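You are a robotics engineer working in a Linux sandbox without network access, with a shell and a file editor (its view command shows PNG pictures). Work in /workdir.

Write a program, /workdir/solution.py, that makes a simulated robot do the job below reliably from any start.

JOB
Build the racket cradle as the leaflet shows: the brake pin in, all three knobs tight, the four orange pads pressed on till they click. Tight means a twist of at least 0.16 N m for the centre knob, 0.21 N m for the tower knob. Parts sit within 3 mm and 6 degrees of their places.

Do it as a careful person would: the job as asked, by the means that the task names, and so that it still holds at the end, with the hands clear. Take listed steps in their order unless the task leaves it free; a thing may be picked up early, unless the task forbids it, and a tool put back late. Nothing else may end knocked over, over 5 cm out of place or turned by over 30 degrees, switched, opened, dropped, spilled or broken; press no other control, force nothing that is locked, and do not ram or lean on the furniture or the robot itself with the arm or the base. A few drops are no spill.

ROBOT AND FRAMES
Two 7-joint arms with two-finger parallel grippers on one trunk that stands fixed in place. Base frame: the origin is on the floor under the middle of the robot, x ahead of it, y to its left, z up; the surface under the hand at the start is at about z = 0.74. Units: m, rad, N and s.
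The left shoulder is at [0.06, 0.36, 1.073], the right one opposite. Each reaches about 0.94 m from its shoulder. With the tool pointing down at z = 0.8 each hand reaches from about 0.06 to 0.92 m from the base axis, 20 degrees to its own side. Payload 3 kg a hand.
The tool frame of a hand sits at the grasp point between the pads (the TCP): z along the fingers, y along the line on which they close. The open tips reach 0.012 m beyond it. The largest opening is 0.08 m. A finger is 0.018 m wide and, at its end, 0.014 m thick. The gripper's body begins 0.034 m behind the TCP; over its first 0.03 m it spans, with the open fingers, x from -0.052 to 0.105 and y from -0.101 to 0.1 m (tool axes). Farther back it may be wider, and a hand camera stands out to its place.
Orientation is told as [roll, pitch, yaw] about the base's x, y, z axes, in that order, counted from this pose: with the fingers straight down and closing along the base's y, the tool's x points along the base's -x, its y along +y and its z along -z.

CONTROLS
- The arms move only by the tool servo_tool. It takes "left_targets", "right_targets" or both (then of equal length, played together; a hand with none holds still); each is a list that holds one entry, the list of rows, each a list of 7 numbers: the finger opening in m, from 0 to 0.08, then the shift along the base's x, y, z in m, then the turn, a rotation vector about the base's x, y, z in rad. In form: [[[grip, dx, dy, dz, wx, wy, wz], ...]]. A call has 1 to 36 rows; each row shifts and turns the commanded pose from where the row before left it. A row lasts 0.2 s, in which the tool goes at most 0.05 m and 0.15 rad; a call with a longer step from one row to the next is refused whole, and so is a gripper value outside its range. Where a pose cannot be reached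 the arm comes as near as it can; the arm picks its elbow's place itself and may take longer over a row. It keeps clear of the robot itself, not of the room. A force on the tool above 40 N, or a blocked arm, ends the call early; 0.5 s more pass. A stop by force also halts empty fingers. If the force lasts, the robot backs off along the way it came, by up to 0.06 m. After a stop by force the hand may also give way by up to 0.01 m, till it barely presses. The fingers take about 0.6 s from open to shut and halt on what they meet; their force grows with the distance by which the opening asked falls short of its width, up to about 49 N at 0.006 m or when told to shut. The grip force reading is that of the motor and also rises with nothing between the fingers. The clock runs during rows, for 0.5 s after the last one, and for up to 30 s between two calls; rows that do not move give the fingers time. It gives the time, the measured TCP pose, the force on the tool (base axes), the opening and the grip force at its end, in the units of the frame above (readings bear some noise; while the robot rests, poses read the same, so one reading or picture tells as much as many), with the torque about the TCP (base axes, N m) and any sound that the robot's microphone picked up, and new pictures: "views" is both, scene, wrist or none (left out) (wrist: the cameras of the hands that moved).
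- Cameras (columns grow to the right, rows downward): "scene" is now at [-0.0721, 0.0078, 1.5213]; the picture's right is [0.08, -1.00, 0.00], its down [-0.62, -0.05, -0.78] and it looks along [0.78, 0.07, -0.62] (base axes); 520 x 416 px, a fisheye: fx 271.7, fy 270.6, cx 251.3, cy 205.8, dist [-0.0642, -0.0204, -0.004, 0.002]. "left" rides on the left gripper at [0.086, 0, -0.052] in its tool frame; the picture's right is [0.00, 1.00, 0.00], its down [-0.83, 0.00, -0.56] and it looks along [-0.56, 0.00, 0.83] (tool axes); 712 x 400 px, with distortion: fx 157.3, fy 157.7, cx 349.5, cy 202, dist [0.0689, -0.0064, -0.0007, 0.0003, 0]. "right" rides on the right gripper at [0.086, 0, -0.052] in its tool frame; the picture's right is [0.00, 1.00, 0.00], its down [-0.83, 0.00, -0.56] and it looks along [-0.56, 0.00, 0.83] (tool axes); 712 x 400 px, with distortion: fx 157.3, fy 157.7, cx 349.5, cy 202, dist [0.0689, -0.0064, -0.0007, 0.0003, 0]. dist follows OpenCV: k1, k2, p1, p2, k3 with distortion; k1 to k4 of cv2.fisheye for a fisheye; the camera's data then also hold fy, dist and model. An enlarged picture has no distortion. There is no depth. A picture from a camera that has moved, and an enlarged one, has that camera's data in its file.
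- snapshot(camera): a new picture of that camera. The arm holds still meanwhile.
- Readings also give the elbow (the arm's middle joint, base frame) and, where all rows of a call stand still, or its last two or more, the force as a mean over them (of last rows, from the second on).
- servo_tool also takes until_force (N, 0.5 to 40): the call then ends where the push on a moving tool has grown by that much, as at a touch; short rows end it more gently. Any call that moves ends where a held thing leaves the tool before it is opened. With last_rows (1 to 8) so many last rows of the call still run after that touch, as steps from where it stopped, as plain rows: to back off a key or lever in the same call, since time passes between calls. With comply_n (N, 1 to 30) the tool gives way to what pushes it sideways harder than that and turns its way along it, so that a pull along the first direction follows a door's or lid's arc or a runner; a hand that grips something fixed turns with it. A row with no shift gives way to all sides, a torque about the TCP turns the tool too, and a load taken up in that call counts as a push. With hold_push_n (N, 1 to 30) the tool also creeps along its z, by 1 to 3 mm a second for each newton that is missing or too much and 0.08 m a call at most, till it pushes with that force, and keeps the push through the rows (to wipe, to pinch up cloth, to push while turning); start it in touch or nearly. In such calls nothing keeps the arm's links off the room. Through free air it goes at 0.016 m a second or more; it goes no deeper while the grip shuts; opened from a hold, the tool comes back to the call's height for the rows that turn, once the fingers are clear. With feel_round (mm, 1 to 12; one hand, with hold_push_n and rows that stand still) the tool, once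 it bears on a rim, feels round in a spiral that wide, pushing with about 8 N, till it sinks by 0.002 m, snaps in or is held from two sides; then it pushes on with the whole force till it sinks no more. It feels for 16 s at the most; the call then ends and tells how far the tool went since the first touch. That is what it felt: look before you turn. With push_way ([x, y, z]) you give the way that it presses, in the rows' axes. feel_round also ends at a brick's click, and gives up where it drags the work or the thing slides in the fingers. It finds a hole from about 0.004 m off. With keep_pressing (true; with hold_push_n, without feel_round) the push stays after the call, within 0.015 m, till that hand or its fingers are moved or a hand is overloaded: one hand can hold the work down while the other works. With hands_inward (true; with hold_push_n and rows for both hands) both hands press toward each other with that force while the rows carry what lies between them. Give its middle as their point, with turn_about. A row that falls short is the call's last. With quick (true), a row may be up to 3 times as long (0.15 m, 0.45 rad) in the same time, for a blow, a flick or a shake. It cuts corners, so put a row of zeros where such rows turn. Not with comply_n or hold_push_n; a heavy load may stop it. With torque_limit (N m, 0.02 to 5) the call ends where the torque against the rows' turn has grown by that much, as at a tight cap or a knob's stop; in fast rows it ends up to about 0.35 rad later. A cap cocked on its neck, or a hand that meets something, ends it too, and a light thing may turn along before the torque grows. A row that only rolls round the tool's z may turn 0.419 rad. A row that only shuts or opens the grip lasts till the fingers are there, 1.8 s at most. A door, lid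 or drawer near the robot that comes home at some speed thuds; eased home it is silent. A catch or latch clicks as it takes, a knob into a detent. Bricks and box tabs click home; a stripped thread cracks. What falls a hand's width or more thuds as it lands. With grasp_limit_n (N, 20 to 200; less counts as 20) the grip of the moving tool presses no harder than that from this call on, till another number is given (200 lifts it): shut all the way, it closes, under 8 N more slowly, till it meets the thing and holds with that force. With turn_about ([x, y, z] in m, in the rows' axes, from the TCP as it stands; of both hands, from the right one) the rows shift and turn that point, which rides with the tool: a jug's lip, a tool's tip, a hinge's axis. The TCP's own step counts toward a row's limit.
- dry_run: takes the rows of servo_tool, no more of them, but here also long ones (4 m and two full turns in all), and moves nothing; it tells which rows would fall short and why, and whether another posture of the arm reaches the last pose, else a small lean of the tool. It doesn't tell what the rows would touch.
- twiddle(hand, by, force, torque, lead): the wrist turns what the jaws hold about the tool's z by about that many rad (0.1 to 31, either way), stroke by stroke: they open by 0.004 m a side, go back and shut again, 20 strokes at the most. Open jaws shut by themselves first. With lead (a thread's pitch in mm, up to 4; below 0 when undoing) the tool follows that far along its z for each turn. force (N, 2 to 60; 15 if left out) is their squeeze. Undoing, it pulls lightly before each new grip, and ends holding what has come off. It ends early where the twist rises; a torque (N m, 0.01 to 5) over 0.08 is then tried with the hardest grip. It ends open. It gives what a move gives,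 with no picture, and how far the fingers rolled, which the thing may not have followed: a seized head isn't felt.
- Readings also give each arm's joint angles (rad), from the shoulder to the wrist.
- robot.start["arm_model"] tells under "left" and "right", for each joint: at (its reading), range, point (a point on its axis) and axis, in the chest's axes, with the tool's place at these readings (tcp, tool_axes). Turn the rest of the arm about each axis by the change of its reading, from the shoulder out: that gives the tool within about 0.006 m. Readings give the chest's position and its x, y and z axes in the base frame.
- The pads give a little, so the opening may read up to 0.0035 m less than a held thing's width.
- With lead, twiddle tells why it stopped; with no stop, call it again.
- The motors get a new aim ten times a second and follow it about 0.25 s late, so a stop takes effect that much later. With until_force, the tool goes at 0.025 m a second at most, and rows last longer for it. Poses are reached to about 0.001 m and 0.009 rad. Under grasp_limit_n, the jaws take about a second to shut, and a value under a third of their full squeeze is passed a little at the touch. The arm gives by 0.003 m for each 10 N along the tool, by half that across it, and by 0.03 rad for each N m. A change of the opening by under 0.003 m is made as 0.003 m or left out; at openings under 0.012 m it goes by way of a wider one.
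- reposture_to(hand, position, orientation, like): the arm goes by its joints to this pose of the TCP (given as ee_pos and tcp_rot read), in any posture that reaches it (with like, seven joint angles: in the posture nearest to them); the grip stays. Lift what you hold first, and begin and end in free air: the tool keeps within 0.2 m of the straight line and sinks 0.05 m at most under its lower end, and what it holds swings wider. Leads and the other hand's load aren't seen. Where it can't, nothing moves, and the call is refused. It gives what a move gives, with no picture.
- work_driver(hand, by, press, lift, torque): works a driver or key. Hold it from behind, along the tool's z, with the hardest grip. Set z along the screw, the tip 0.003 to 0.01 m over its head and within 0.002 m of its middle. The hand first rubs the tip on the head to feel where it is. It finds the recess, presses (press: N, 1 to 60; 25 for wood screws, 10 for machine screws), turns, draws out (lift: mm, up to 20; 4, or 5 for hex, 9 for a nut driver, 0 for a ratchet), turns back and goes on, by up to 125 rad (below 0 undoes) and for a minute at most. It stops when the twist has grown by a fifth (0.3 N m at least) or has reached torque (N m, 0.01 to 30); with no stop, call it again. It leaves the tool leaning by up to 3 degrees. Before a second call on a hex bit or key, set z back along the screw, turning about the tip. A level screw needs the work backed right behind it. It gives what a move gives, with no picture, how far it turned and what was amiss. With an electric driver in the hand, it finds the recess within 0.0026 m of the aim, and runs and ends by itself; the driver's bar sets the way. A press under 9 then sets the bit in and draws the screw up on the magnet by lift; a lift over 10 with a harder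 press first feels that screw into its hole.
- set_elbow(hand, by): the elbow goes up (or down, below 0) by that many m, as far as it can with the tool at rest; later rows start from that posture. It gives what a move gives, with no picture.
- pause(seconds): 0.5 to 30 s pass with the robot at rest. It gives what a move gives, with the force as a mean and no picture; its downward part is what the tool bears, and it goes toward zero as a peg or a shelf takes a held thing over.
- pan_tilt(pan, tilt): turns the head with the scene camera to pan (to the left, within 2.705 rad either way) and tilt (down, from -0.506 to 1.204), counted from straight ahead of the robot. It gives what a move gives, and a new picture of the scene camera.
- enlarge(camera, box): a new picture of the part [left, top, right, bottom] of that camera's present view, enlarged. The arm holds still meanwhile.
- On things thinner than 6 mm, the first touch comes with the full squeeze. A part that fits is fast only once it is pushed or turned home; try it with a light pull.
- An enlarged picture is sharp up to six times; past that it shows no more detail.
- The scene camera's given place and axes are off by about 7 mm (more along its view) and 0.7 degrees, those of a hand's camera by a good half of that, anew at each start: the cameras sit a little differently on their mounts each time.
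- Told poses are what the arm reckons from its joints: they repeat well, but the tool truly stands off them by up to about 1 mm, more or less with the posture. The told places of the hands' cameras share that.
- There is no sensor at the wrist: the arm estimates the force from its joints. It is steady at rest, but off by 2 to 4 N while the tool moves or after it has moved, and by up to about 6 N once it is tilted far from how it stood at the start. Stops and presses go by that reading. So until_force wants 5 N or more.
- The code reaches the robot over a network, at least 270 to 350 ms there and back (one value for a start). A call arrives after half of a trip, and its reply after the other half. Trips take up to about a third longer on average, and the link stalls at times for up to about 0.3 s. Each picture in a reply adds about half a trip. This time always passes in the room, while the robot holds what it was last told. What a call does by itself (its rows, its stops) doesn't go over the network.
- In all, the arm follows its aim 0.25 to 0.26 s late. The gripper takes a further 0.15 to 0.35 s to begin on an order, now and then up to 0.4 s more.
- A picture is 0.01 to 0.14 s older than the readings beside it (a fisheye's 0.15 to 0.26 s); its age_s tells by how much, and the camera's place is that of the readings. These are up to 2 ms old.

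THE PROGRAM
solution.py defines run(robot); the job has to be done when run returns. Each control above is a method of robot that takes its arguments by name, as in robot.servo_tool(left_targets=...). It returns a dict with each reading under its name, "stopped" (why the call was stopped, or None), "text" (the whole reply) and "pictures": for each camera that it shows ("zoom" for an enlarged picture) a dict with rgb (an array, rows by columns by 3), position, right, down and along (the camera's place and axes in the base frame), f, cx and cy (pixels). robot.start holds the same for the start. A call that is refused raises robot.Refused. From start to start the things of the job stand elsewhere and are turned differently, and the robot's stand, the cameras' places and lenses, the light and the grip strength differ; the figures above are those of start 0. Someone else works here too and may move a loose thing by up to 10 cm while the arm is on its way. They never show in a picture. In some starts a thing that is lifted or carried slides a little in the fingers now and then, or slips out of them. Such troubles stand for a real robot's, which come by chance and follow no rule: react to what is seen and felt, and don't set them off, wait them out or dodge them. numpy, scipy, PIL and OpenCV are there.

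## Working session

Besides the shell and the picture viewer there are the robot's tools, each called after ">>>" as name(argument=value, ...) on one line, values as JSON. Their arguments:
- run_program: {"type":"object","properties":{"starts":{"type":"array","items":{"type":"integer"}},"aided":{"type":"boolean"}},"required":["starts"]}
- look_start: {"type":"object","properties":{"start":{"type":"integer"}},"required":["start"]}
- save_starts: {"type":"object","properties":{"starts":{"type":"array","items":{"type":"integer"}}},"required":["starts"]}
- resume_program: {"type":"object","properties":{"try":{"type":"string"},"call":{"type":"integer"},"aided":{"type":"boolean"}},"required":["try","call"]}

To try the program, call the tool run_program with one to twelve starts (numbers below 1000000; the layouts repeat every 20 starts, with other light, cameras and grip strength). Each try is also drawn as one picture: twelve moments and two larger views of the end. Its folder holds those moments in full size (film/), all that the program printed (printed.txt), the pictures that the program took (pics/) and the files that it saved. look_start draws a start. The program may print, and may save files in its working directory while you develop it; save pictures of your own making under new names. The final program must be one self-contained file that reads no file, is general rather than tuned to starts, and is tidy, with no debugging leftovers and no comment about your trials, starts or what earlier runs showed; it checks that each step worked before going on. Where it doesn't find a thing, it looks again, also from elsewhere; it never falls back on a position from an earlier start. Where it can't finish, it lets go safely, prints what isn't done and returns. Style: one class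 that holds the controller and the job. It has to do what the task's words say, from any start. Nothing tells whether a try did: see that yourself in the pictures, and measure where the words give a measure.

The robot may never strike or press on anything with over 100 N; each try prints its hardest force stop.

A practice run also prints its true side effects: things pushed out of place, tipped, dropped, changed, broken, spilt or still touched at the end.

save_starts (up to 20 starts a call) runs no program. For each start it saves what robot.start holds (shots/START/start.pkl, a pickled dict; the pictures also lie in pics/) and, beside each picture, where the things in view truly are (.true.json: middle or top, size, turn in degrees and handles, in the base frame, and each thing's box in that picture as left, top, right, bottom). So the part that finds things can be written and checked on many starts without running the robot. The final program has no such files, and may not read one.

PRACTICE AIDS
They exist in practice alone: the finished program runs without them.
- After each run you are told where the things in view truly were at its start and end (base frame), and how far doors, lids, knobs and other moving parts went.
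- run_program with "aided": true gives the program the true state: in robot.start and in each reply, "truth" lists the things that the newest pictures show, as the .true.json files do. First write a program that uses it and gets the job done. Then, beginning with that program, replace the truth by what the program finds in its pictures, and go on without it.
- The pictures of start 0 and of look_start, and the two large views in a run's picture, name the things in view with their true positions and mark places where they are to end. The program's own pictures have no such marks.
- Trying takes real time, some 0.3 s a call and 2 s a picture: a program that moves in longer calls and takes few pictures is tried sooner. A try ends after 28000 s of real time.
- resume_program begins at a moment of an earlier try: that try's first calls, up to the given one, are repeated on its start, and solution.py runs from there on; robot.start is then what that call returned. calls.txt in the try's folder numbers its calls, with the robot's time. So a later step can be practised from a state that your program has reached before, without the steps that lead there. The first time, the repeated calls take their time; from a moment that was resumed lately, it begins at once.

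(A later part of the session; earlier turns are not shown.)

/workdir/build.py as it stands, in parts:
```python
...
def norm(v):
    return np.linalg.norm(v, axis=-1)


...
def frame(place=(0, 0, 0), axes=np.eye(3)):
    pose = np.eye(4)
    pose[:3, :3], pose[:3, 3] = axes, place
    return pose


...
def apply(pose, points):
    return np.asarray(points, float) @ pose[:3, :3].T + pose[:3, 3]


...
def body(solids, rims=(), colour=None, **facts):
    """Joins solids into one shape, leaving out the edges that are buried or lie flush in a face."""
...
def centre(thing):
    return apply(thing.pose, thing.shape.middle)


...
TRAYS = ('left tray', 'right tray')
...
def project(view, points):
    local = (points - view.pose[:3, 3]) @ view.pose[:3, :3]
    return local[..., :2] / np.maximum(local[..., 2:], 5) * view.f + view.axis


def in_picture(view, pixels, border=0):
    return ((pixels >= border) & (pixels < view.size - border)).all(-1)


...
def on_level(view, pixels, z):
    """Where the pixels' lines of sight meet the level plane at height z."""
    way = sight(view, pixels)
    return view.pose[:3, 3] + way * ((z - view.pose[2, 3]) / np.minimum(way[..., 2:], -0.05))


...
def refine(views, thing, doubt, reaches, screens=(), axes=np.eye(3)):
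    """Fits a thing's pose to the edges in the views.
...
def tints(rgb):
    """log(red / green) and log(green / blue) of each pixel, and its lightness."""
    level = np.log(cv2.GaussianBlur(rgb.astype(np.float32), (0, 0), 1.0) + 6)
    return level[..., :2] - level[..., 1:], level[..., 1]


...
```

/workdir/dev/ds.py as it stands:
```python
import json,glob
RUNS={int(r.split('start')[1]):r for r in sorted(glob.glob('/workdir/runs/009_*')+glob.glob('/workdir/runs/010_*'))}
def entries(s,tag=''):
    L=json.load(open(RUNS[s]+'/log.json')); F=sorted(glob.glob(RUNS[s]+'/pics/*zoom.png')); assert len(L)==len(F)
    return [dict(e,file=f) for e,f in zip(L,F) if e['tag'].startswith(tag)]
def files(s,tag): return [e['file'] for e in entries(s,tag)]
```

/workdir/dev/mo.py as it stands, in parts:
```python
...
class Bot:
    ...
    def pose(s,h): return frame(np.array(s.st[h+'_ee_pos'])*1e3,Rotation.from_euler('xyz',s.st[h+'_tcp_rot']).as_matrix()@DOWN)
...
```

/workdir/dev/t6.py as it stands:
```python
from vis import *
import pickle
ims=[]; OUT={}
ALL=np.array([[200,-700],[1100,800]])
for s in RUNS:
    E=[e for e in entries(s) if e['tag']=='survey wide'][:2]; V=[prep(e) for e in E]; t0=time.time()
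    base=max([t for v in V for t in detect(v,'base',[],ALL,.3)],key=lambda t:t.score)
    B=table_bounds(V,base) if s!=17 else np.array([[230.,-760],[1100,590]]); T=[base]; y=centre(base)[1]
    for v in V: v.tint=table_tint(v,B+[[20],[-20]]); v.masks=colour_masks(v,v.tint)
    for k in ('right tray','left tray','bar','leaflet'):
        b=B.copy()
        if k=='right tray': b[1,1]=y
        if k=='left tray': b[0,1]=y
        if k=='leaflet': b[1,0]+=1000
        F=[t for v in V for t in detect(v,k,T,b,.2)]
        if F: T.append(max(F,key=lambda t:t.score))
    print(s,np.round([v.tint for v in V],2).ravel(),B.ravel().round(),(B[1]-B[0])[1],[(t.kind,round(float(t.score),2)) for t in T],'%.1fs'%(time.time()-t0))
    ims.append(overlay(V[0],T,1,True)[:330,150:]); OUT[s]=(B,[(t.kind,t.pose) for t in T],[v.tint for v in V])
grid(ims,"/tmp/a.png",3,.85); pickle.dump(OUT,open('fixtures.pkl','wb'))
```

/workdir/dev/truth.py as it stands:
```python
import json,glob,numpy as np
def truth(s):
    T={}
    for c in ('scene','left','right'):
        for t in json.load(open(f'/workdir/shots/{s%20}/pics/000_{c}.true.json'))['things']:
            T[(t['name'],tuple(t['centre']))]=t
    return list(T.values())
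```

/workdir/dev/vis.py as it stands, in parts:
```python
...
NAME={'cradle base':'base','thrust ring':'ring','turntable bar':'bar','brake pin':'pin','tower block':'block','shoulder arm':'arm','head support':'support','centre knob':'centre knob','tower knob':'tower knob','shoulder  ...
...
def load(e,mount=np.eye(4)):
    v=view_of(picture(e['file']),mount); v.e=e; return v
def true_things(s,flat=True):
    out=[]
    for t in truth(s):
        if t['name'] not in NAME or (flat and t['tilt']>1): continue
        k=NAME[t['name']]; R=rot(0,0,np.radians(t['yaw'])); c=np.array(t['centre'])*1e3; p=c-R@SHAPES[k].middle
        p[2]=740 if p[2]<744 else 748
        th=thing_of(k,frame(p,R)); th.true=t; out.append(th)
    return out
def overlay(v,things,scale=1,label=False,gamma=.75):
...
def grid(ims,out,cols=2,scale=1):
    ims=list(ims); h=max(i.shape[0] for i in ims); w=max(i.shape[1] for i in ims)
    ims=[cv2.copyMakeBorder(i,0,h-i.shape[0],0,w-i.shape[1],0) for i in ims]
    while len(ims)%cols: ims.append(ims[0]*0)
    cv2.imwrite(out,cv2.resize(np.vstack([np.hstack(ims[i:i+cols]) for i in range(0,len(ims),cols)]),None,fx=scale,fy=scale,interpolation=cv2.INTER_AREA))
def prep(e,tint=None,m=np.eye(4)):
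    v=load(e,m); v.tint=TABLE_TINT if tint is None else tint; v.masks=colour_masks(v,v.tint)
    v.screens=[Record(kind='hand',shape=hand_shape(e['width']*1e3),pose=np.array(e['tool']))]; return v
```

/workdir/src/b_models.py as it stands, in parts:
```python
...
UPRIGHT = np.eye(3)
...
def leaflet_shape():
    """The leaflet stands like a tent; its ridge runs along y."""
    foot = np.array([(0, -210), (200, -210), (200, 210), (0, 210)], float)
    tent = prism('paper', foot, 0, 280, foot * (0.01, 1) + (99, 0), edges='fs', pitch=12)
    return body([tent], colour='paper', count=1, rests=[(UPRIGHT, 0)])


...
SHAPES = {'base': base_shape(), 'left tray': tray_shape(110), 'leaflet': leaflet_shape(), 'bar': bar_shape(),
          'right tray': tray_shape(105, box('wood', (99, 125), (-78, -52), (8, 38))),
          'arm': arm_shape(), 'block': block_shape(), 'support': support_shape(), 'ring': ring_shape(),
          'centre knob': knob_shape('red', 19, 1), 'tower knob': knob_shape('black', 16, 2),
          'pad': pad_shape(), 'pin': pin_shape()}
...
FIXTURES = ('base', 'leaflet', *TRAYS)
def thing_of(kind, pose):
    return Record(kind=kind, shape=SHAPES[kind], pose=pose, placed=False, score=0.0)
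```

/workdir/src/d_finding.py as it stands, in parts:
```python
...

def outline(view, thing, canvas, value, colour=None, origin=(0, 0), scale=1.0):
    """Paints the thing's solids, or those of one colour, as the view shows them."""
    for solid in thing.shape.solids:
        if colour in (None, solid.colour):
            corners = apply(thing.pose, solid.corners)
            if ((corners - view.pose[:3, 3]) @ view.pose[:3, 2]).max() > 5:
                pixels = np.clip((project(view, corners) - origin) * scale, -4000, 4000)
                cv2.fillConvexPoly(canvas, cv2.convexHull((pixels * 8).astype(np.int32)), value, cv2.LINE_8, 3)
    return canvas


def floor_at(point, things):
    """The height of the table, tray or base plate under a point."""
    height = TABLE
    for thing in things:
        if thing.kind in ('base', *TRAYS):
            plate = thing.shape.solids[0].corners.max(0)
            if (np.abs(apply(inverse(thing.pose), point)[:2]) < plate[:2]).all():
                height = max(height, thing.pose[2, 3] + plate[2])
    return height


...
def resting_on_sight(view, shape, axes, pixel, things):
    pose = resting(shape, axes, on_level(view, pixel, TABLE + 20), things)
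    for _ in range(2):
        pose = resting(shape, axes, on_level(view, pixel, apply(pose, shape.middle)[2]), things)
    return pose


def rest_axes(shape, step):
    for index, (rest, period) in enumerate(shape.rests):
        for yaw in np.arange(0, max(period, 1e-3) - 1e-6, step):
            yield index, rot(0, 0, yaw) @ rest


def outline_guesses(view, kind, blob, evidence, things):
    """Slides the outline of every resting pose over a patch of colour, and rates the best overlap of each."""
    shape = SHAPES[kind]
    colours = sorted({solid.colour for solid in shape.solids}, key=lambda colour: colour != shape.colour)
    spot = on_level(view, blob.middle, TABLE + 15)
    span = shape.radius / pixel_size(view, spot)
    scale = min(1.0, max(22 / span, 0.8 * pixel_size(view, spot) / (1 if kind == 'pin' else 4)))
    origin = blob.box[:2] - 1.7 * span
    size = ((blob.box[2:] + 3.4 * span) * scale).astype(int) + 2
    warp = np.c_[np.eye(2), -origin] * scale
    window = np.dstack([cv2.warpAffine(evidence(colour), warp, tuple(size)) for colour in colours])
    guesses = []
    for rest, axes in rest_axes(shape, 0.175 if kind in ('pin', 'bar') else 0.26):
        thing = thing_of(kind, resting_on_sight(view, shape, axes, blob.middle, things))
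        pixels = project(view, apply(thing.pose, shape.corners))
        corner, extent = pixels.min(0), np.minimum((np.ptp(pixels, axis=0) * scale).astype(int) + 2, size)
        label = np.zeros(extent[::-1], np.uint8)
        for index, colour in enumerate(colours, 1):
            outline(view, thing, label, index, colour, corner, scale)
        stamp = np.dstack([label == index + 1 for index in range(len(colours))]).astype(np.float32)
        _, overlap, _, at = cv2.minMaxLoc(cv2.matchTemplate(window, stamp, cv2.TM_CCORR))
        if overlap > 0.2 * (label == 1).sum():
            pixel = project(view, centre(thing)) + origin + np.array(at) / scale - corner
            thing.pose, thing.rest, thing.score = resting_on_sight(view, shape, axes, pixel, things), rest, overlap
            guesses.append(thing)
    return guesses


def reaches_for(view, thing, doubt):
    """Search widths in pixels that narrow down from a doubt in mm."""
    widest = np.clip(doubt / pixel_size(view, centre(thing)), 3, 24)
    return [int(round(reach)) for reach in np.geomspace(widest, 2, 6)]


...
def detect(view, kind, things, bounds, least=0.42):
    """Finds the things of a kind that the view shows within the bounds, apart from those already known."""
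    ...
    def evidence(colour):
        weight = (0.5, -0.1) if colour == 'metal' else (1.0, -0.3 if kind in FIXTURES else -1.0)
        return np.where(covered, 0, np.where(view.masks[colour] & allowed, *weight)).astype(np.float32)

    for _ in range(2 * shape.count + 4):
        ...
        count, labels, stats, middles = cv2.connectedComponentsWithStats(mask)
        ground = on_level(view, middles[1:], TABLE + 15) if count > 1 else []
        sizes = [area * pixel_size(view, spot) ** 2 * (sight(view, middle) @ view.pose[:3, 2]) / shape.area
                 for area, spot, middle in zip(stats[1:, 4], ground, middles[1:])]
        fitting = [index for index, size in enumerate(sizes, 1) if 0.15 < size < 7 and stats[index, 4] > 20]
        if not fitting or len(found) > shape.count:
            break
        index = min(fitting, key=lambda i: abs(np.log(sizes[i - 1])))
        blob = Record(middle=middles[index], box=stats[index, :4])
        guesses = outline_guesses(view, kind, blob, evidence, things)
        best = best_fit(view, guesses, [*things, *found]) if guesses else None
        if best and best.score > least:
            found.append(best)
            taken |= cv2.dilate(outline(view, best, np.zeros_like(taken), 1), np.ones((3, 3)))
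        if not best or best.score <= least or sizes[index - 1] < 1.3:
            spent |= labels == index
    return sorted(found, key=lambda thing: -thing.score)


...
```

View /tmp/a.png

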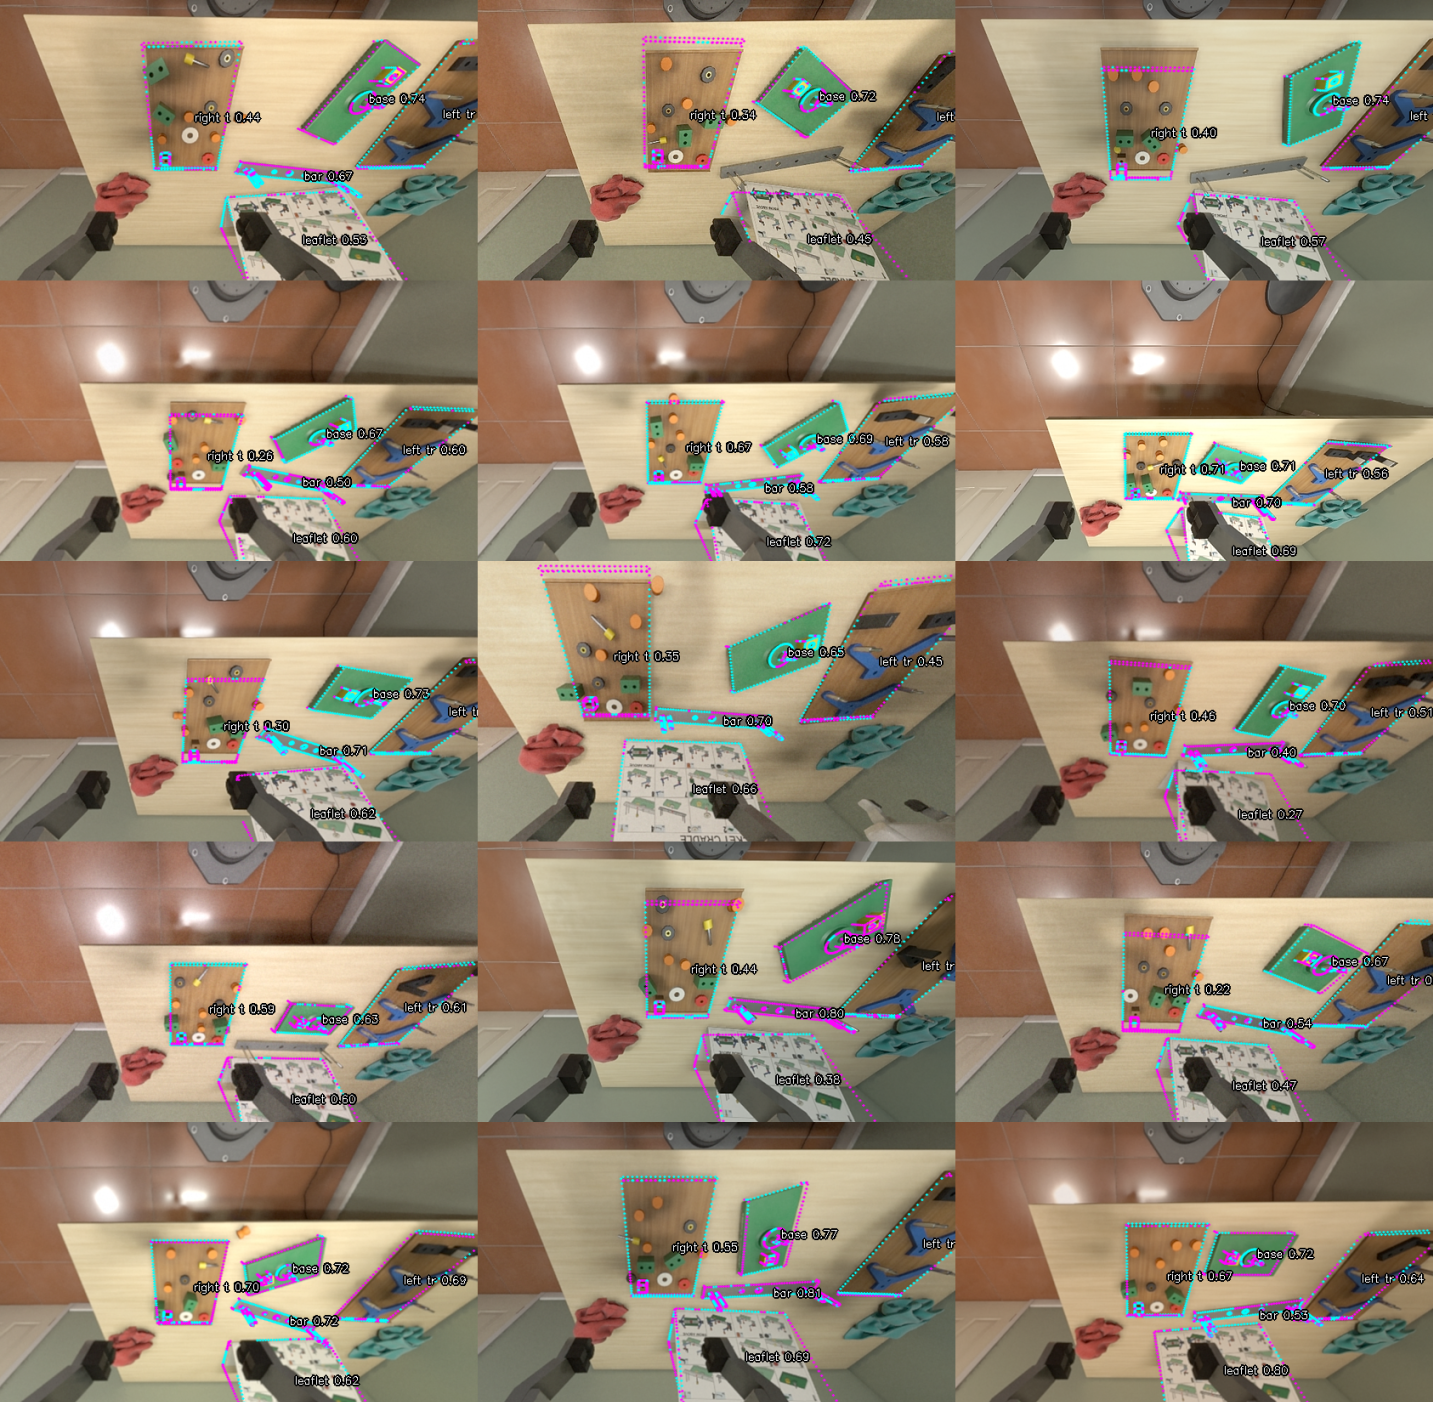

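```bash
cd /workdir; python3 - <<'E'
p='/workdir/src/d_finding.py'; s=open(p).read()
a=s.index('def outline(view'); b=s.index('def floor_at')
s=s[:a]+'''def outline(view, thing, canvas, value, colour=None, origin=(0, 0), scale=1.0):
    """Paints the thing's solids, or those of one colour, as the view shows them."""
    for solid in thing.shape.solids:
        if colour in (None, solid.colour):
            corners = apply(thing.pose, solid.corners)
            if ((corners - view.pose[:3, 3]) @ view.pose[:3, 2]).max() > 5:
                pixels = np.clip((project(view, corners) - origin) * scale, -4000, 4000)
                cv2.fillConvexPoly(canvas, cv2.convexHull((pixels * 8).astype(np.int32)), value, cv2.LINE_8, 3)
    return canvas


def plan_view(view, corners, cell):
    """A camera at the view's place that looks straight down on the table between two corners."""
    plan = Record(pose=frame(view.pose[:3, 3], np.diag([1.0, -1, -1])), f=(view.pose[2, 3] - TABLE) / cell, axis=0)
    pixels = project(plan, np.c_[corners, [TABLE, TABLE]])
    plan.axis, plan.size = -pixels.min(0), np.ptp(pixels, axis=0).astype(int)
    plan.source = project(view, on_level(plan, np.dstack(np.meshgrid(*map(np.arange, plan.size))), TABLE))
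    return plan


'''+s[b:]
a=s.index('def outline_guesses'); b=s.index('def reaches_for')
s=s[:a]+'''def outline_guesses(view, kind, patch, evidence, things):
    """Slides the outline of every resting pose over a patch of pixels, and rates the best overlap of each."""
    shape = SHAPES[kind]
    colours = sorted({solid.colour for solid in shape.solids}, key=lambda colour: colour != shape.colour)
    ground = on_level(view, patch, TABLE)
    spot = np.median(ground, 0)
    cell = min(shape.radius / 22, 1.2 if kind == 'pin' else 5)
    room = 1.5 * shape.radius * np.array([[-1], [1]])
    plan = plan_view(view, np.percentile(ground[:, :2], (1, 99), axis=0) + room, cell)
    window = np.dstack([cv2.remap(evidence(colour), plan.source.astype(np.float32), None, cv2.INTER_LINEAR)
                        for colour in colours])
    guesses = []
    for rest, axes in rest_axes(shape, {'pin': 0.175, 'bar': 0.07}.get(kind, 0.26)):
        thing = thing_of(kind, resting_on_sight(plan, shape, axes, project(plan, spot), things))
        pixels = project(plan, apply(thing.pose, shape.corners))
        corner = pixels.min(0)
        label = np.zeros(np.minimum(np.ptp(pixels, axis=0) + 2, plan.size).astype(int)[::-1], np.uint8)
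        for index, colour in enumerate(colours, 1):
            outline(plan, thing, label, index, colour, corner)
        stamp = np.dstack([label == index + 1 for index in range(len(colours))]).astype(np.float32)
        _, overlap, _, at = cv2.minMaxLoc(cv2.matchTemplate(window, stamp, cv2.TM_CCORR))
        if overlap > 0.12 * (label == 1).sum():
            thing.pose = resting_on_sight(plan, shape, axes, project(plan, centre(thing)) + at - corner, things)
            thing.rest, thing.score = rest, overlap
            guesses.append(thing)
    return guesses


'''+s[b:]
s=s.replace('''        weight = (0.5, -0.1) if colour == 'metal' else (1.0, -0.3 if kind in FIXTURES else -1.0)
        return np.where(covered, 0, np.where(view.masks[colour] & allowed, *weight)).astype(np.float32)
''','''        against = np.where(view.masks['table'] | (kind not in FIXTURES), -1.0, 0.0)
        weight = (0.5, -0.1) if colour == 'metal' else (1.0, against)
        return np.where(covered, 0, np.where(view.masks[colour] & allowed, *weight)).astype(np.float32)
''')
s=s.replace('''        blob = Record(middle=middles[index], box=stats[index, :4])
        guesses = outline_guesses(view, kind, blob, evidence, things)
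''','''        guesses = outline_guesses(view, kind, np.argwhere(labels == index)[::3, ::-1], evidence, things)
''')
open(p,'w').write(s)
p='/workdir/src/b_models.py'; s=open(p).read()
s=s.replace("return body([tent], colour='paper', count=1, rests=[(UPRIGHT, 0)])","return body([tent], colour='paper', count=1, rests=[(rot(0, 0, yaw), 0) for yaw in (-0.2, -0.1, 0, 0.1, 0.2)])")
open(p,'w').write(s)
E
cd dev; python3 - <<'E'
s=open('t6.py').read()
s=s.replace("F=[t for v in V for t in detect(v,k,T,b,.2)]","F=[t for v in (V if k!='bar' else [prep([e for e in entries(s,'survey mid') if e['hand']=='left'][0],V[1].tint)]) for t in detect(v,k,T,b,.2)]")
s=s.replace("print(s,np.round([v.tint for v in V],2).ravel(),B.ravel().round(),(B[1]-B[0])[1],[(t.kind,round(float(t.score),2)) for t in T]","bar=[t for t in true_things(s) if t.kind=='bar'][0]; print(s,[(t.kind[:5],round(float(t.score),2)) for t in T],[(centre(t)-centre(bar)).round() for t in T[3:]],[(centre(t)-centre(base))[:2].round() for t in T[1:3]]")
open('t6.py','w').write(s)
E
python3 t6.py | sed 's/array//g; s/[() ]\+/ /g'
```

```text
0 [ 'base', 0.74 , 'right', 0.75 , 'left ', 0.71 , 'bar', 0.51 , 'leafl', 0.27 ] [ [1., 3., 1.] , [404., 181., 89.] ] [ [ 51., -405.] , [ 38., 269.] ] 1.7s
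10 [ 'base', 0.71 , 'right', 0.77 , 'left ', 0.56 , 'bar', 0.42 , 'leafl', 0.55 ] [ [245., 34., -28.] , [227., 105., 89.] ] [ [ 63., -286.] , [ 53., 388.] ] 2.0s
4 [ 'base', 0.74 , 'right', 0.77 , 'left ', 0.69 , 'bar', 0.79 , 'leafl', 0.5 ] [ [ 5., 2., -5.] , [223., 72., 90.] ] [ [ 51., -429.] , [ 42., 283.] ] 1.7s
1 [ 'base', 0.67 , 'right', 0.66 , 'left ', 0.71 , 'bar', 0.34 , 'leafl', 0.7 ] [ [140., -14., 3.] , [144., 7., 89.] ] [ [ 72., -328.] , [ 80., 335.] ] 1.8s
11 [ 'base', 0.69 , 'right', 0.68 , 'left ', 0.66 , 'bar', 0.29 , 'leafl', 0.69 ] [ [201., 95., -28.] , [222., 43., 89.] ] [ [ 47., -383.] , [ 33., 279.] ] 1.8s
13 [ 'base', 0.71 , 'right', 0.7 , 'left ', 0.61 , 'bar', 0.31 , 'leafl', 0.54 ] [ [149., -7., 0.] , [74., -7., 90.] ] [ [ 34., -267.] , [ 67., 383.] ] 1.9s
15 [ 'base', 0.73 , 'right', 0.62 , 'left ', 0.62 , 'bar', 0.29 , 'leafl', 0.62 ] [ [180., -12., 2.] , [234., 28., 89.] ] [ [ 68., -378.] , [ 72., 328.] ] 2.0s
17 [ 'base', 0.66 , 'right', 0.7 , 'left ', 0.6 , 'leafl', 0.55 ] [ [231., -85., 89.] ] [ [ 30., -407.] , [ 33., 284.] ] 2.3s
2 [ 'base', 0.71 , 'right', 0.61 , 'left ', 0.59 , 'bar', 0.47 , 'leafl', 0.29 ] [ [267., 15., -28.] , [168., -12., 89.] ] [ [ 34., -387.] , [ 42., 305.] ] 2.8s
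3 [ 'base', 0.63 , 'right', 0.66 , 'left ', 0.68 , 'bar', 0.29 , 'leafl', 0.57 ] [ [125., -2., -2.] , [196., 20., 90.] ] [ [ -26., -376.] , [-25., 275.] ] 2.3s
5 [ 'base', 0.77 , 'right', 0.75 , 'left ', 0.6 , 'bar', 0.27 , 'leafl', 0.27 ] [ [161., 10., -28.] , [269., 63., 89.] ] [ [ 56., -349.] , [ 81., 310.] ] 1.9s
6 [ 'base', 0.67 , 'right', 0.59 , 'left ', 0.65 , 'bar', 0.27 , 'leafl', 0.48 ] [ [275., -24., 2.] , [207., -23., 89.] ] [ [ 47., -414.] , [ 67., 266.] ] 1.7s
7 [ 'base', 0.72 , 'right', 0.7 , 'left ', 0.69 , 'bar', 0.26 , 'leafl', 0.61 ] [ [198., 28., -28.] , [242., 74., 89.] ] [ [ 78., -276.] , [ 59., 414.] ] 1.5s
8 [ 'base', 0.77 , 'right', 0.71 , 'left ', 0.71 , 'bar', 0.25 , 'leafl', 0.33 ] [ [ 190., -107., -0.] , [358., 129., 90.] ] [ [ 31., -261.] , [ 24., 448.] ] 1.7s
9 [ 'base', 0.73 , 'right', 0.67 , 'left ', 0.66 , 'bar', 0.34 , 'leafl', 0.69 ] [ [121., -66., 0.] , [240., -85., 90.] ] [ [ 79., -228.] , [ 97., 412.] ] 1.6s
```

```bash
cd /workdir/dev; cat > t7.py <<'E'
from vis import *
import pickle
FX=pickle.load(open('fixtures.pkl','rb'))
ims=[]
for s in (1,11,13,15,17,2,3,5,6,7,8,9):
    e=[e for e in entries(s,'survey mid') if e['hand']=='left'][0]; v=prep(e,FX[s][2][1])
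    bar=[t for t in true_things(s) if t.kind=='bar'][0]; u=project(v,centre(bar)).astype(int)
    im=np.ascontiguousarray(v.rgb[:,:,::-1]); m=im.copy(); m[v.masks['grey']]=(255,0,255)
    y=np.clip(u[1]-70,0,398-120); x=np.clip(u[0]-175,0,712-350)
    ims.append(np.hstack([im[y:y+120,x:x+350],m[y:y+120,x:x+350]]))
grid(ims,'/tmp/a.png',2,1)
E
python3 t7.py
```

```text
(no output)
```

View /tmp/a.png

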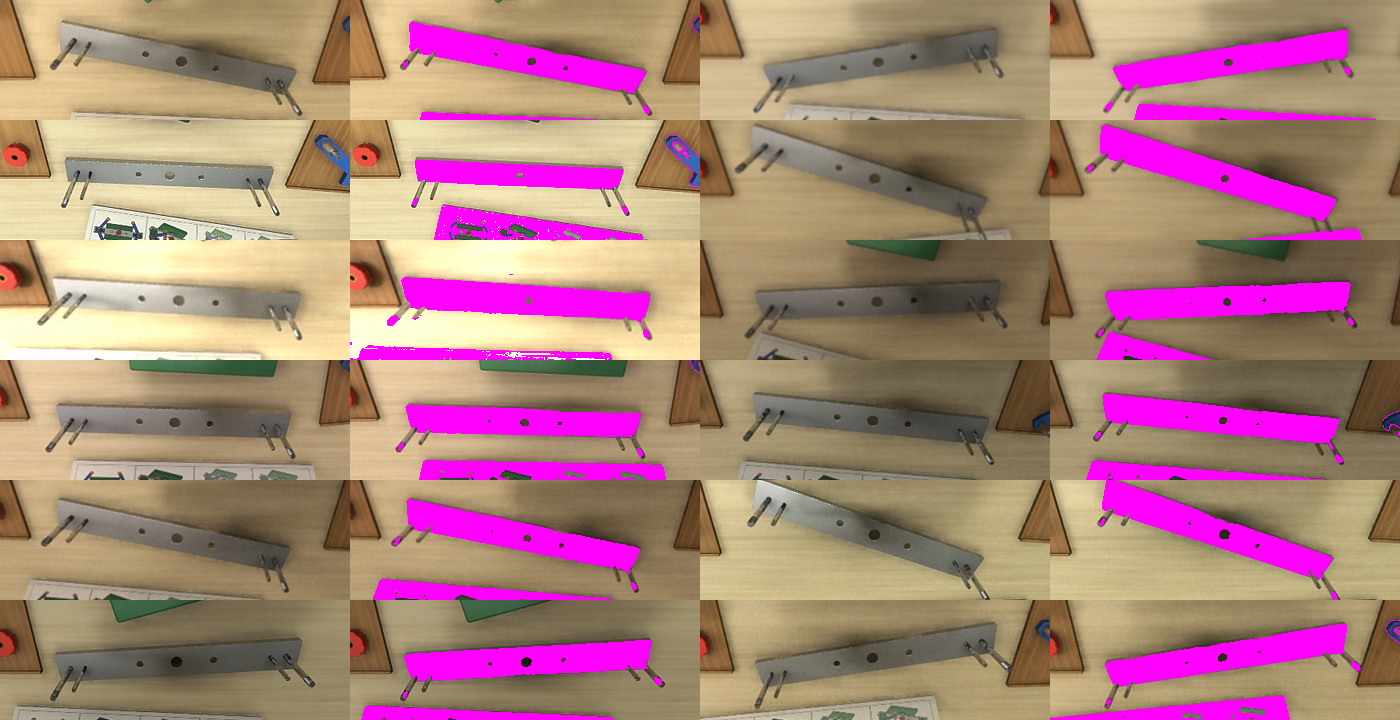

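```bash
cd /workdir; python3 - <<'E'
p='/workdir/src/d_finding.py'; s=open(p).read()
s=s.replace('''(1.0, against)
''','''(np.where(patch | (colour != shape.colour), 1.0, 0.4), against)
''')
s=s.replace('''        guesses = outline_guesses(view, kind, np.argwhere(labels == index)[::3, ::-1], evidence, things)
''','''        patch = labels == index
        guesses = outline_guesses(view, kind, np.argwhere(patch)[::3, ::-1], evidence, things)
''').replace("spent |= labels == index","spent |= patch")
open(p,'w').write(s)
E
cd dev; python3 t6.py | sed 's/array//g; s/[() ]\+/ /g' | cut -c40-150
cat > t8.py <<'E'
from vis import *
import pickle
FX=pickle.load(open('fixtures.pkl','rb')); M=pickle.load(open('mounts.pkl','rb'))
ims=[]
hand=sys.argv[1]; tag=sys.argv[2]; n=int(sys.argv[3]) if len(sys.argv)>3 else 0
for s in sorted(RUNS):
    E=[e for e in entries(s,tag) if e['hand']==hand]
    if len(E)<=n or (s,hand) not in M: continue
    B,T,tint=FX[s]; T=[thing_of(*t) for t in T]; t0=time.time()
    v=prep(E[n],tint[hand=='left'],M[s,hand][0] if tag!='survey tray' else np.eye(4))
    for t in T:
        if t.kind in TRAYS+('base',): refine([v],t,[10,10,.4,.003,.003,.05],reaches_for(v,t,10),T)
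    P=[]
    for k in ('arm','block','ring','centre knob','pad','pin','support','tower knob'):
        P+=detect(v,k,T+P,B,.25)
    tr=[t for t in truth(s) if t['name'] in NAME]; out=[]
    for t in P:
        d=[norm(np.array(q['centre'])*1e3-centre(t)) for q in tr if NAME[q['name']]==t.kind]
        out.append('%s%s%d'%('' if d and min(d)<14 else '!',t.kind[:3],t.score*100))
    miss=[NAME[q['name']] for q in tr if in_picture(v,project(v,np.array(q['centre'])*1e3),12) and NAME[q['name']] not in('bar','base') and not any(t.kind==NAME[q['name']] and norm(np.array(q['centre'])*1e3-centre(t))<14 for t in P)]
    print(s,' '.join(out),'MISS',miss,'%.1fs'%(time.time()-t0))
    ims.append(overlay(v,T+P,1,True)[:,100:612])
grid(ims,'/tmp/a.png',3,1)
E
python3 t8.py right 'survey tray'
```

```text
t ', 0.71 , 'bar', 0.77 , 'leafl', 0.28 ] [ [ 1., -1., 0.] , [404., 181., 89.] ] [ [ 51., -405.] , [ 38., 269.]
ft ', 0.58 , 'bar', 0.75 , 'leafl', 0.69 ] [ [-2., 1., 3.] , [375., 112., 90.] ] [ [ 63., -286.] , [ 52., 388.]
t ', 0.69 , 'bar', 0.79 , 'leafl', 0.5 ] [ [ 5., 2., -5.] , [223., 72., 90.] ] [ [ 51., -429.] , [ 42., 283.] ]
t ', 0.71 , 'bar', 0.8 , 'leafl', 0.61 ] [ [ 6., 8., -3.] , [219., 20., 90.] ] [ [ 72., -328.] , [ 80., 335.] ]
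ft ', 0.67 , 'bar', 0.71 , 'leafl', 0.72 ] [ [5., 0., 1.] , [223., 43., 89.] ] [ [ 47., -383.] , [ 40., 286.] ]
t ', 0.61 , 'bar', 0.84 , 'leafl', 0.57 ] [ [ 0., -9., -5.] , [ 74., -11., 90.] ] [ [ 34., -267.] , [ 67., 383.
ft ', 0.62 , 'bar', 0.73 , 'leafl', 0.64 ] [ [-1., -3., 0.] , [233., 28., 89.] ] [ [ 68., -378.] , [ 72., 328.]
t ', 0.56 , 'bar', 0.78 , 'leafl', 0.55 ] [ [2., 1., 0.] , [231., -85., 89.] ] [ [ 30., -407.] , [ 32., 284.] ]
t ', 0.59 , 'bar', 0.73 , 'leafl', 0.32 ] [ [ 4., -0., -2.] , [257., 23., 89.] ] [ [ 34., -387.] , [ 42., 305.]
t ', 0.68 , 'bar', 0.77 , 'leafl', 0.62 ] [ [ 9., -4., -5.] , [192., 19., 90.] ] [ [ -26., -376.] , [-25., 275.
t ', 0.6 , 'bar', 0.81 , 'leafl', 0.26 ] [ [ 6., -5., -5.] , [322., 37., 90.] ] [ [ 56., -349.] , [ 81., 310.] 
t ', 0.65 , 'bar', 0.67 , 'leafl', 0.32 ] [ [ 3., -1., -9.] , [227., -43., 89.] ] [ [ 47., -414.] , [ 67., 266.
 ', 0.69 , 'bar', 0.83 , 'leafl', 0.62 ] [ [-6., -0., -0.] , [242., 74., 89.] ] [ [ 78., -276.] , [ 59., 414.] 
t ', 0.71 , 'bar', 0.82 , 'leafl', 0.41 ] [ [4., 2., 0.] , [198., -83., 89.] ] [ [ 31., -261.] , [ 24., 448.] ]
t ', 0.66 , 'bar', 0.77 , 'leafl', 0.8 ] [ [-1., -2., -0.] , [201., -89., 89.] ] [ [ 79., -228.] , [ 97., 412.]
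1 blo80 blo73 rin78 !rin53 cen69 pad77 !pad76 pad74 pad59 pin51 tow67 MISS ['tower knob'] 1.3s
2 blo88 blo76 rin84 !rin25 cen80 pad76 !pad74 pad70 pad68 pin69 !sup31 tow68 !tow32 MISS ['tower knob'] 2.1s
3 blo79 blo77 rin76 !rin45 cen81 !pad78 pad77 pad72 pad70 !pin54 pin46 tow69 MISS ['tower knob'] 1.7s
5 blo85 blo83 rin80 cen84 !cen28 pad80 pad76 pad74 !pad70 pin57 !sup39 !sup37 !sup27 tow74 !tow44 !tow39 MISS ['tower knob'] 2.5s
6 blo84 blo75 rin89 !rin31 cen80 pad83 pad79 pad79 !pad75 pin58 !sup39 tow66 MISS ['tower knob'] 1.5s
7 blo76 blo74 rin75 cen80 !pad74 pad73 pad72 pin48 !pin27 MISS ['tower knob', 'tower knob'] 1.4s
8 blo79 blo75 rin78 !rin36 cen80 pad79 pad78 pad77 !pad76 pin41 tow66 tow30 MISS [] 1.4s
9 blo78 blo70 rin79 !rin65 cen78 pad85 pad76 pad74 !pad71 pin72 !pin31 tow42 MISS ['tower knob'] 1.6s
11 blo83 blo80 rin88 !rin38 cen80 pad82 !pad78 pad74 pad65 pin55 MISS ['tower knob', 'tower knob'] 1.6s
13 blo84 blo81 rin36 cen82 pad79 pad78 pad76 !pad74 pin53 tow71 tow69 MISS [] 1.4s
15 blo81 blo77 rin77 !rin26 cen81 pad79 !pad74 pad73 pad54 pin59 !sup34 !sup25 tow49 !tow47 MISS ['tower knob'] 1.7s
17 blo85 blo82 rin74 !rin27 cen81 pad83 !pad83 pad78 pad70 pin47 tow55 tow49 MISS [] 1.4s
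```

View /tmp/a.png

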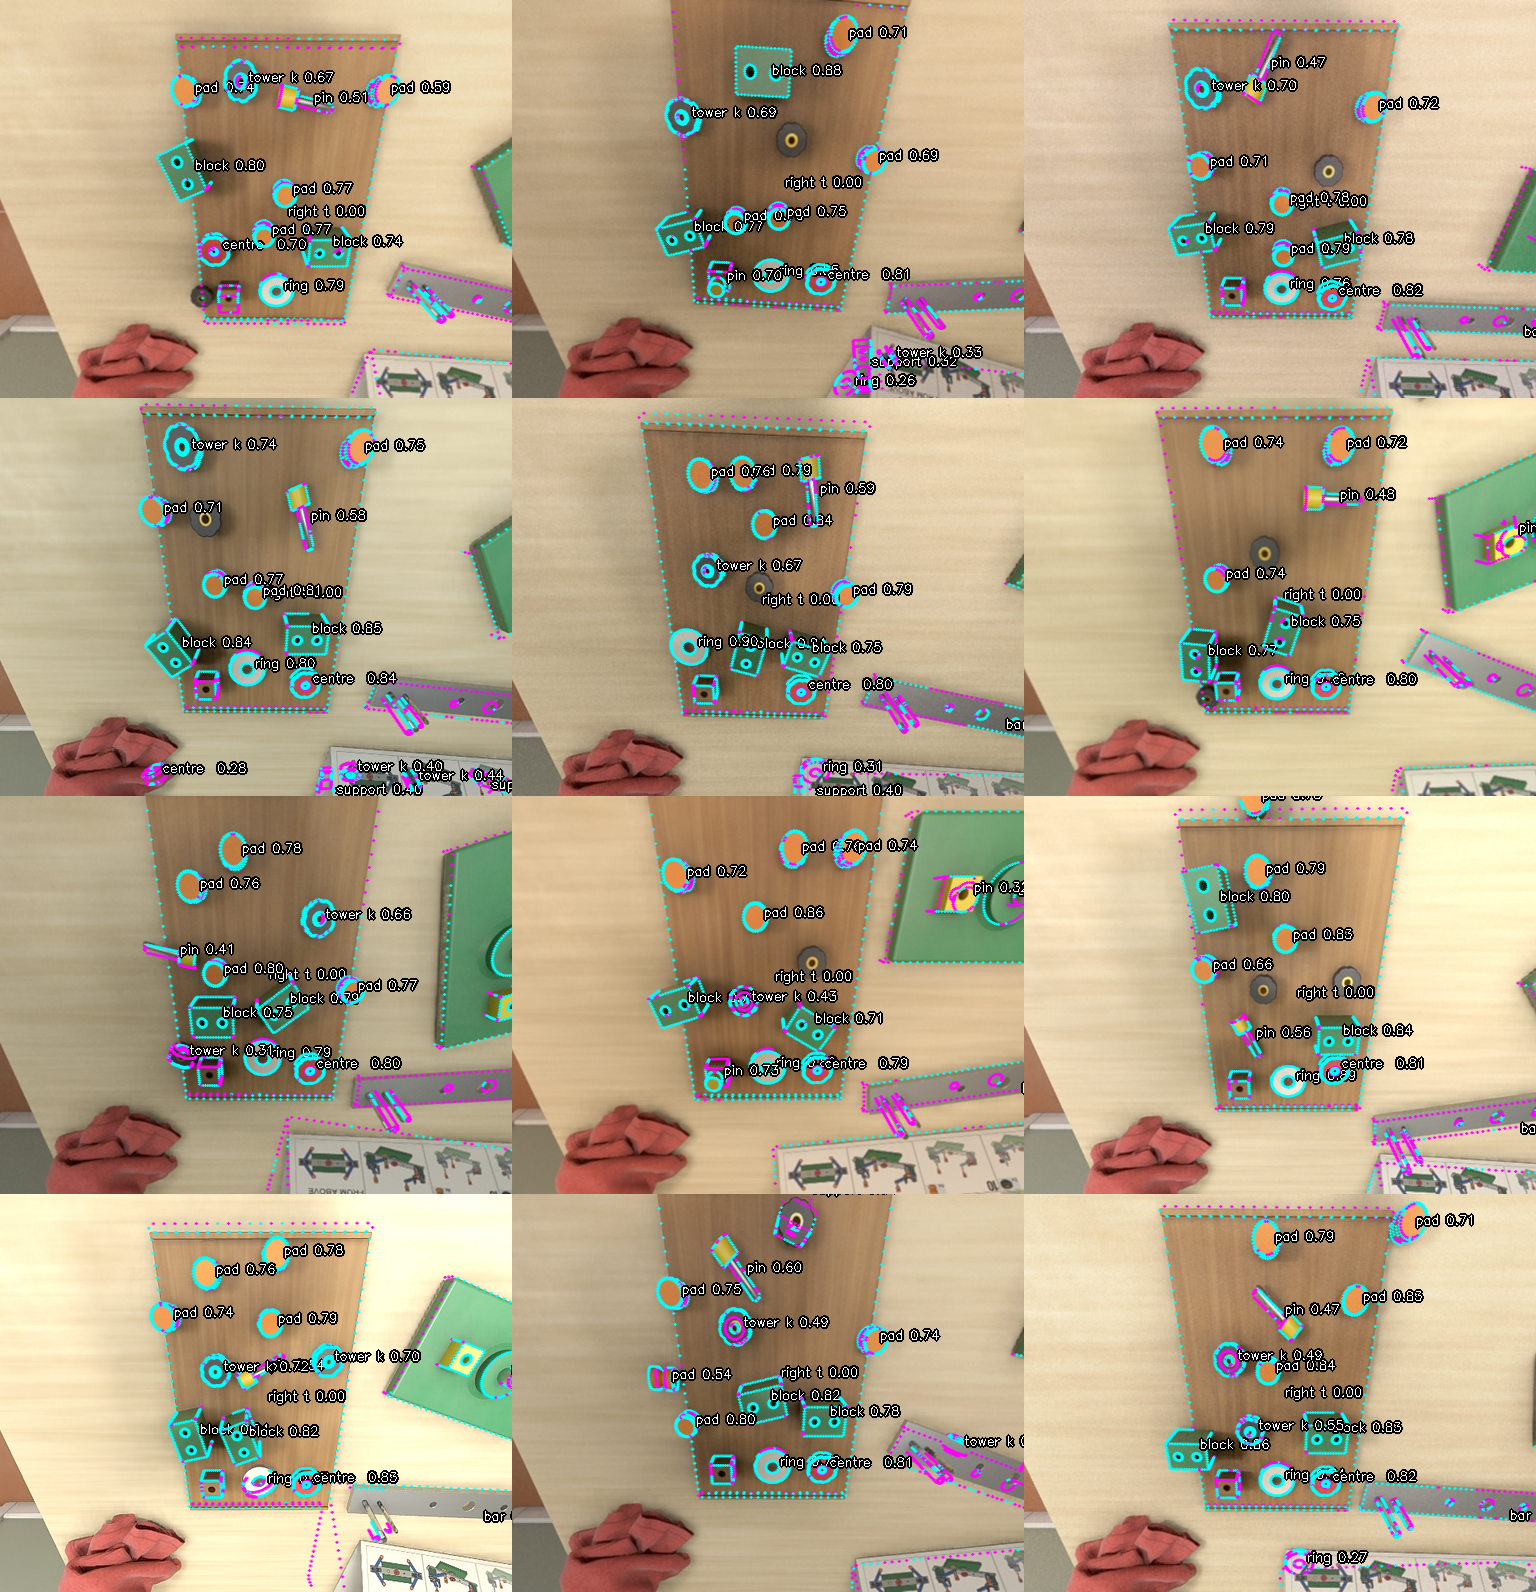

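```bash
cd /workdir/dev; cat > t7.py <<'E'
from vis import *
import pickle
FX=pickle.load(open('fixtures.pkl','rb')); M=pickle.load(open('mounts.pkl','rb'))
ims=[]
for s in (1,2,3,5,6,7,8,9,11,13,15,17):
    e=[e for e in entries(s,'survey tray') if e['hand']=='right'][0]; v=prep(e,FX[s][2][0],M[s,'right'][0])
    val,light=tints(v.rgb); val=val-v.tint; light=light-np.percentile(light[::4,::4],80); o=[]
    for t in [thing_of(*t) for t in M[s,'right'][1] if t[0]=='tower knob']:
        a=outline(v,t,np.zeros(v.size[::-1],np.uint8),1); a=cv2.erode(a,np.ones((3,3)))>0
        if a.sum()<50: continue
        o.append('r%s y%s l%s'%tuple(np.percentile(x[a],(20,50,80)).round(2) for x in (val[...,0],val[...,1],light)))
        u=project(v,centre(t)).astype(int).clip(30,(680,367)); im=np.ascontiguousarray(v.rgb[:,:,::-1]); m=im.copy(); m[v.masks['black']]=(255,0,255)
        ims.append(cv2.resize(np.hstack([x[u[1]-30:u[1]+30,u[0]-30:u[0]+30] for x in (im,m)]),None,fx=2,fy=2))
    print(s,*o)
grid(ims,'/tmp/a.png',6,1)
E
python3 t7.py | sed 's/  */ /g'
```

```text
1 r[-0.08 -0.07 -0.03] y[-0.22 -0.19 -0.06] l[-0.9 -0.82 -0.7 ] r[-0.04 0.01 0.1 ] y[-0.18 -0.08 0.07] l[-1.63 -1.38 -1.25]
2 r[-0.08 -0.03 0.07] y[-0.22 -0.16 0.25] l[-1.22 -1.11 -0.91] r[-0.08 -0.04 0.07] y[-0.23 -0.18 0.09] l[-1.07 -0.95 -0.82]
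3 r[-0.08 -0.06 0.01] y[-0.21 -0.16 0.08] l[-0.96 -0.88 -0.71] r[-0.08 -0.06 0.01] y[-0.23 -0.19 0.08] l[-1. -0.88 -0.82]
5 r[-0.1 -0.07 0.06] y[-0.24 -0.22 0.05] l[-1. -0.89 -0.86] r[-0.1 -0.07 0.05] y[-0.24 -0.2 0.1 ] l[-1.15 -1.07 -0.99]
6 r[-0.08 -0.03 0.07] y[-0.22 -0.16 0.11] l[-1.34 -1.11 -0.92] r[-0.08 -0.03 0.08] y[-0.23 -0.17 0.1 ] l[-1.39 -1.26 -1.19]
7 r[-0.08 -0.03 0.08] y[-0.22 -0.16 0.18] l[-1.27 -1.23 -1.03]
8 r[-0.08 -0.07 -0.02] y[-0.23 -0.19 0.01] l[-0.87 -0.78 -0.65] r[-0.07 -0.02 0.11] y[-0.2 -0.11 0.13] l[-1.72 -1.5 -1.38]
9 r[-0.09 -0.03 0.06] y[-0.23 -0.16 0.13] l[-1.12 -1.02 -0.89] r[-0.07 -0.02 0.09] y[-0.21 -0.14 0.1 ] l[-1.4 -1.3 -1.21]
11 r[-0.09 -0.06 0.02] y[-0.21 -0.14 0.11] l[-0.97 -0.84 -0.73] r[-0.08 -0.03 0.08] y[-0.21 -0.14 0.08] l[-1.34 -1.22 -1.03]
13 r[-0.08 -0.08 0. ] y[-0.23 -0.19 -0.02] l[-0.88 -0.77 -0.72] r[-0.09 -0.05 0.08] y[-0.22 -0.17 0.07] l[-1.35 -1.25 -1.18]
15 r[-0.08 -0.07 -0.02] y[-0.23 -0.2 -0.01] l[-0.92 -0.79 -0.72] r[-0.09 -0.05 0.05] y[-0.23 -0.18 0.16] l[-1.16 -1.06 -0.95]
17 r[-0.06 -0. 0.11] y[-0.2 -0.14 0.12] l[-1.47 -1.36 -1.28] r[-0.07 -0.02 0.08] y[-0.21 -0.15 0.09] l[-1.18 -1.11 -1.05]
```

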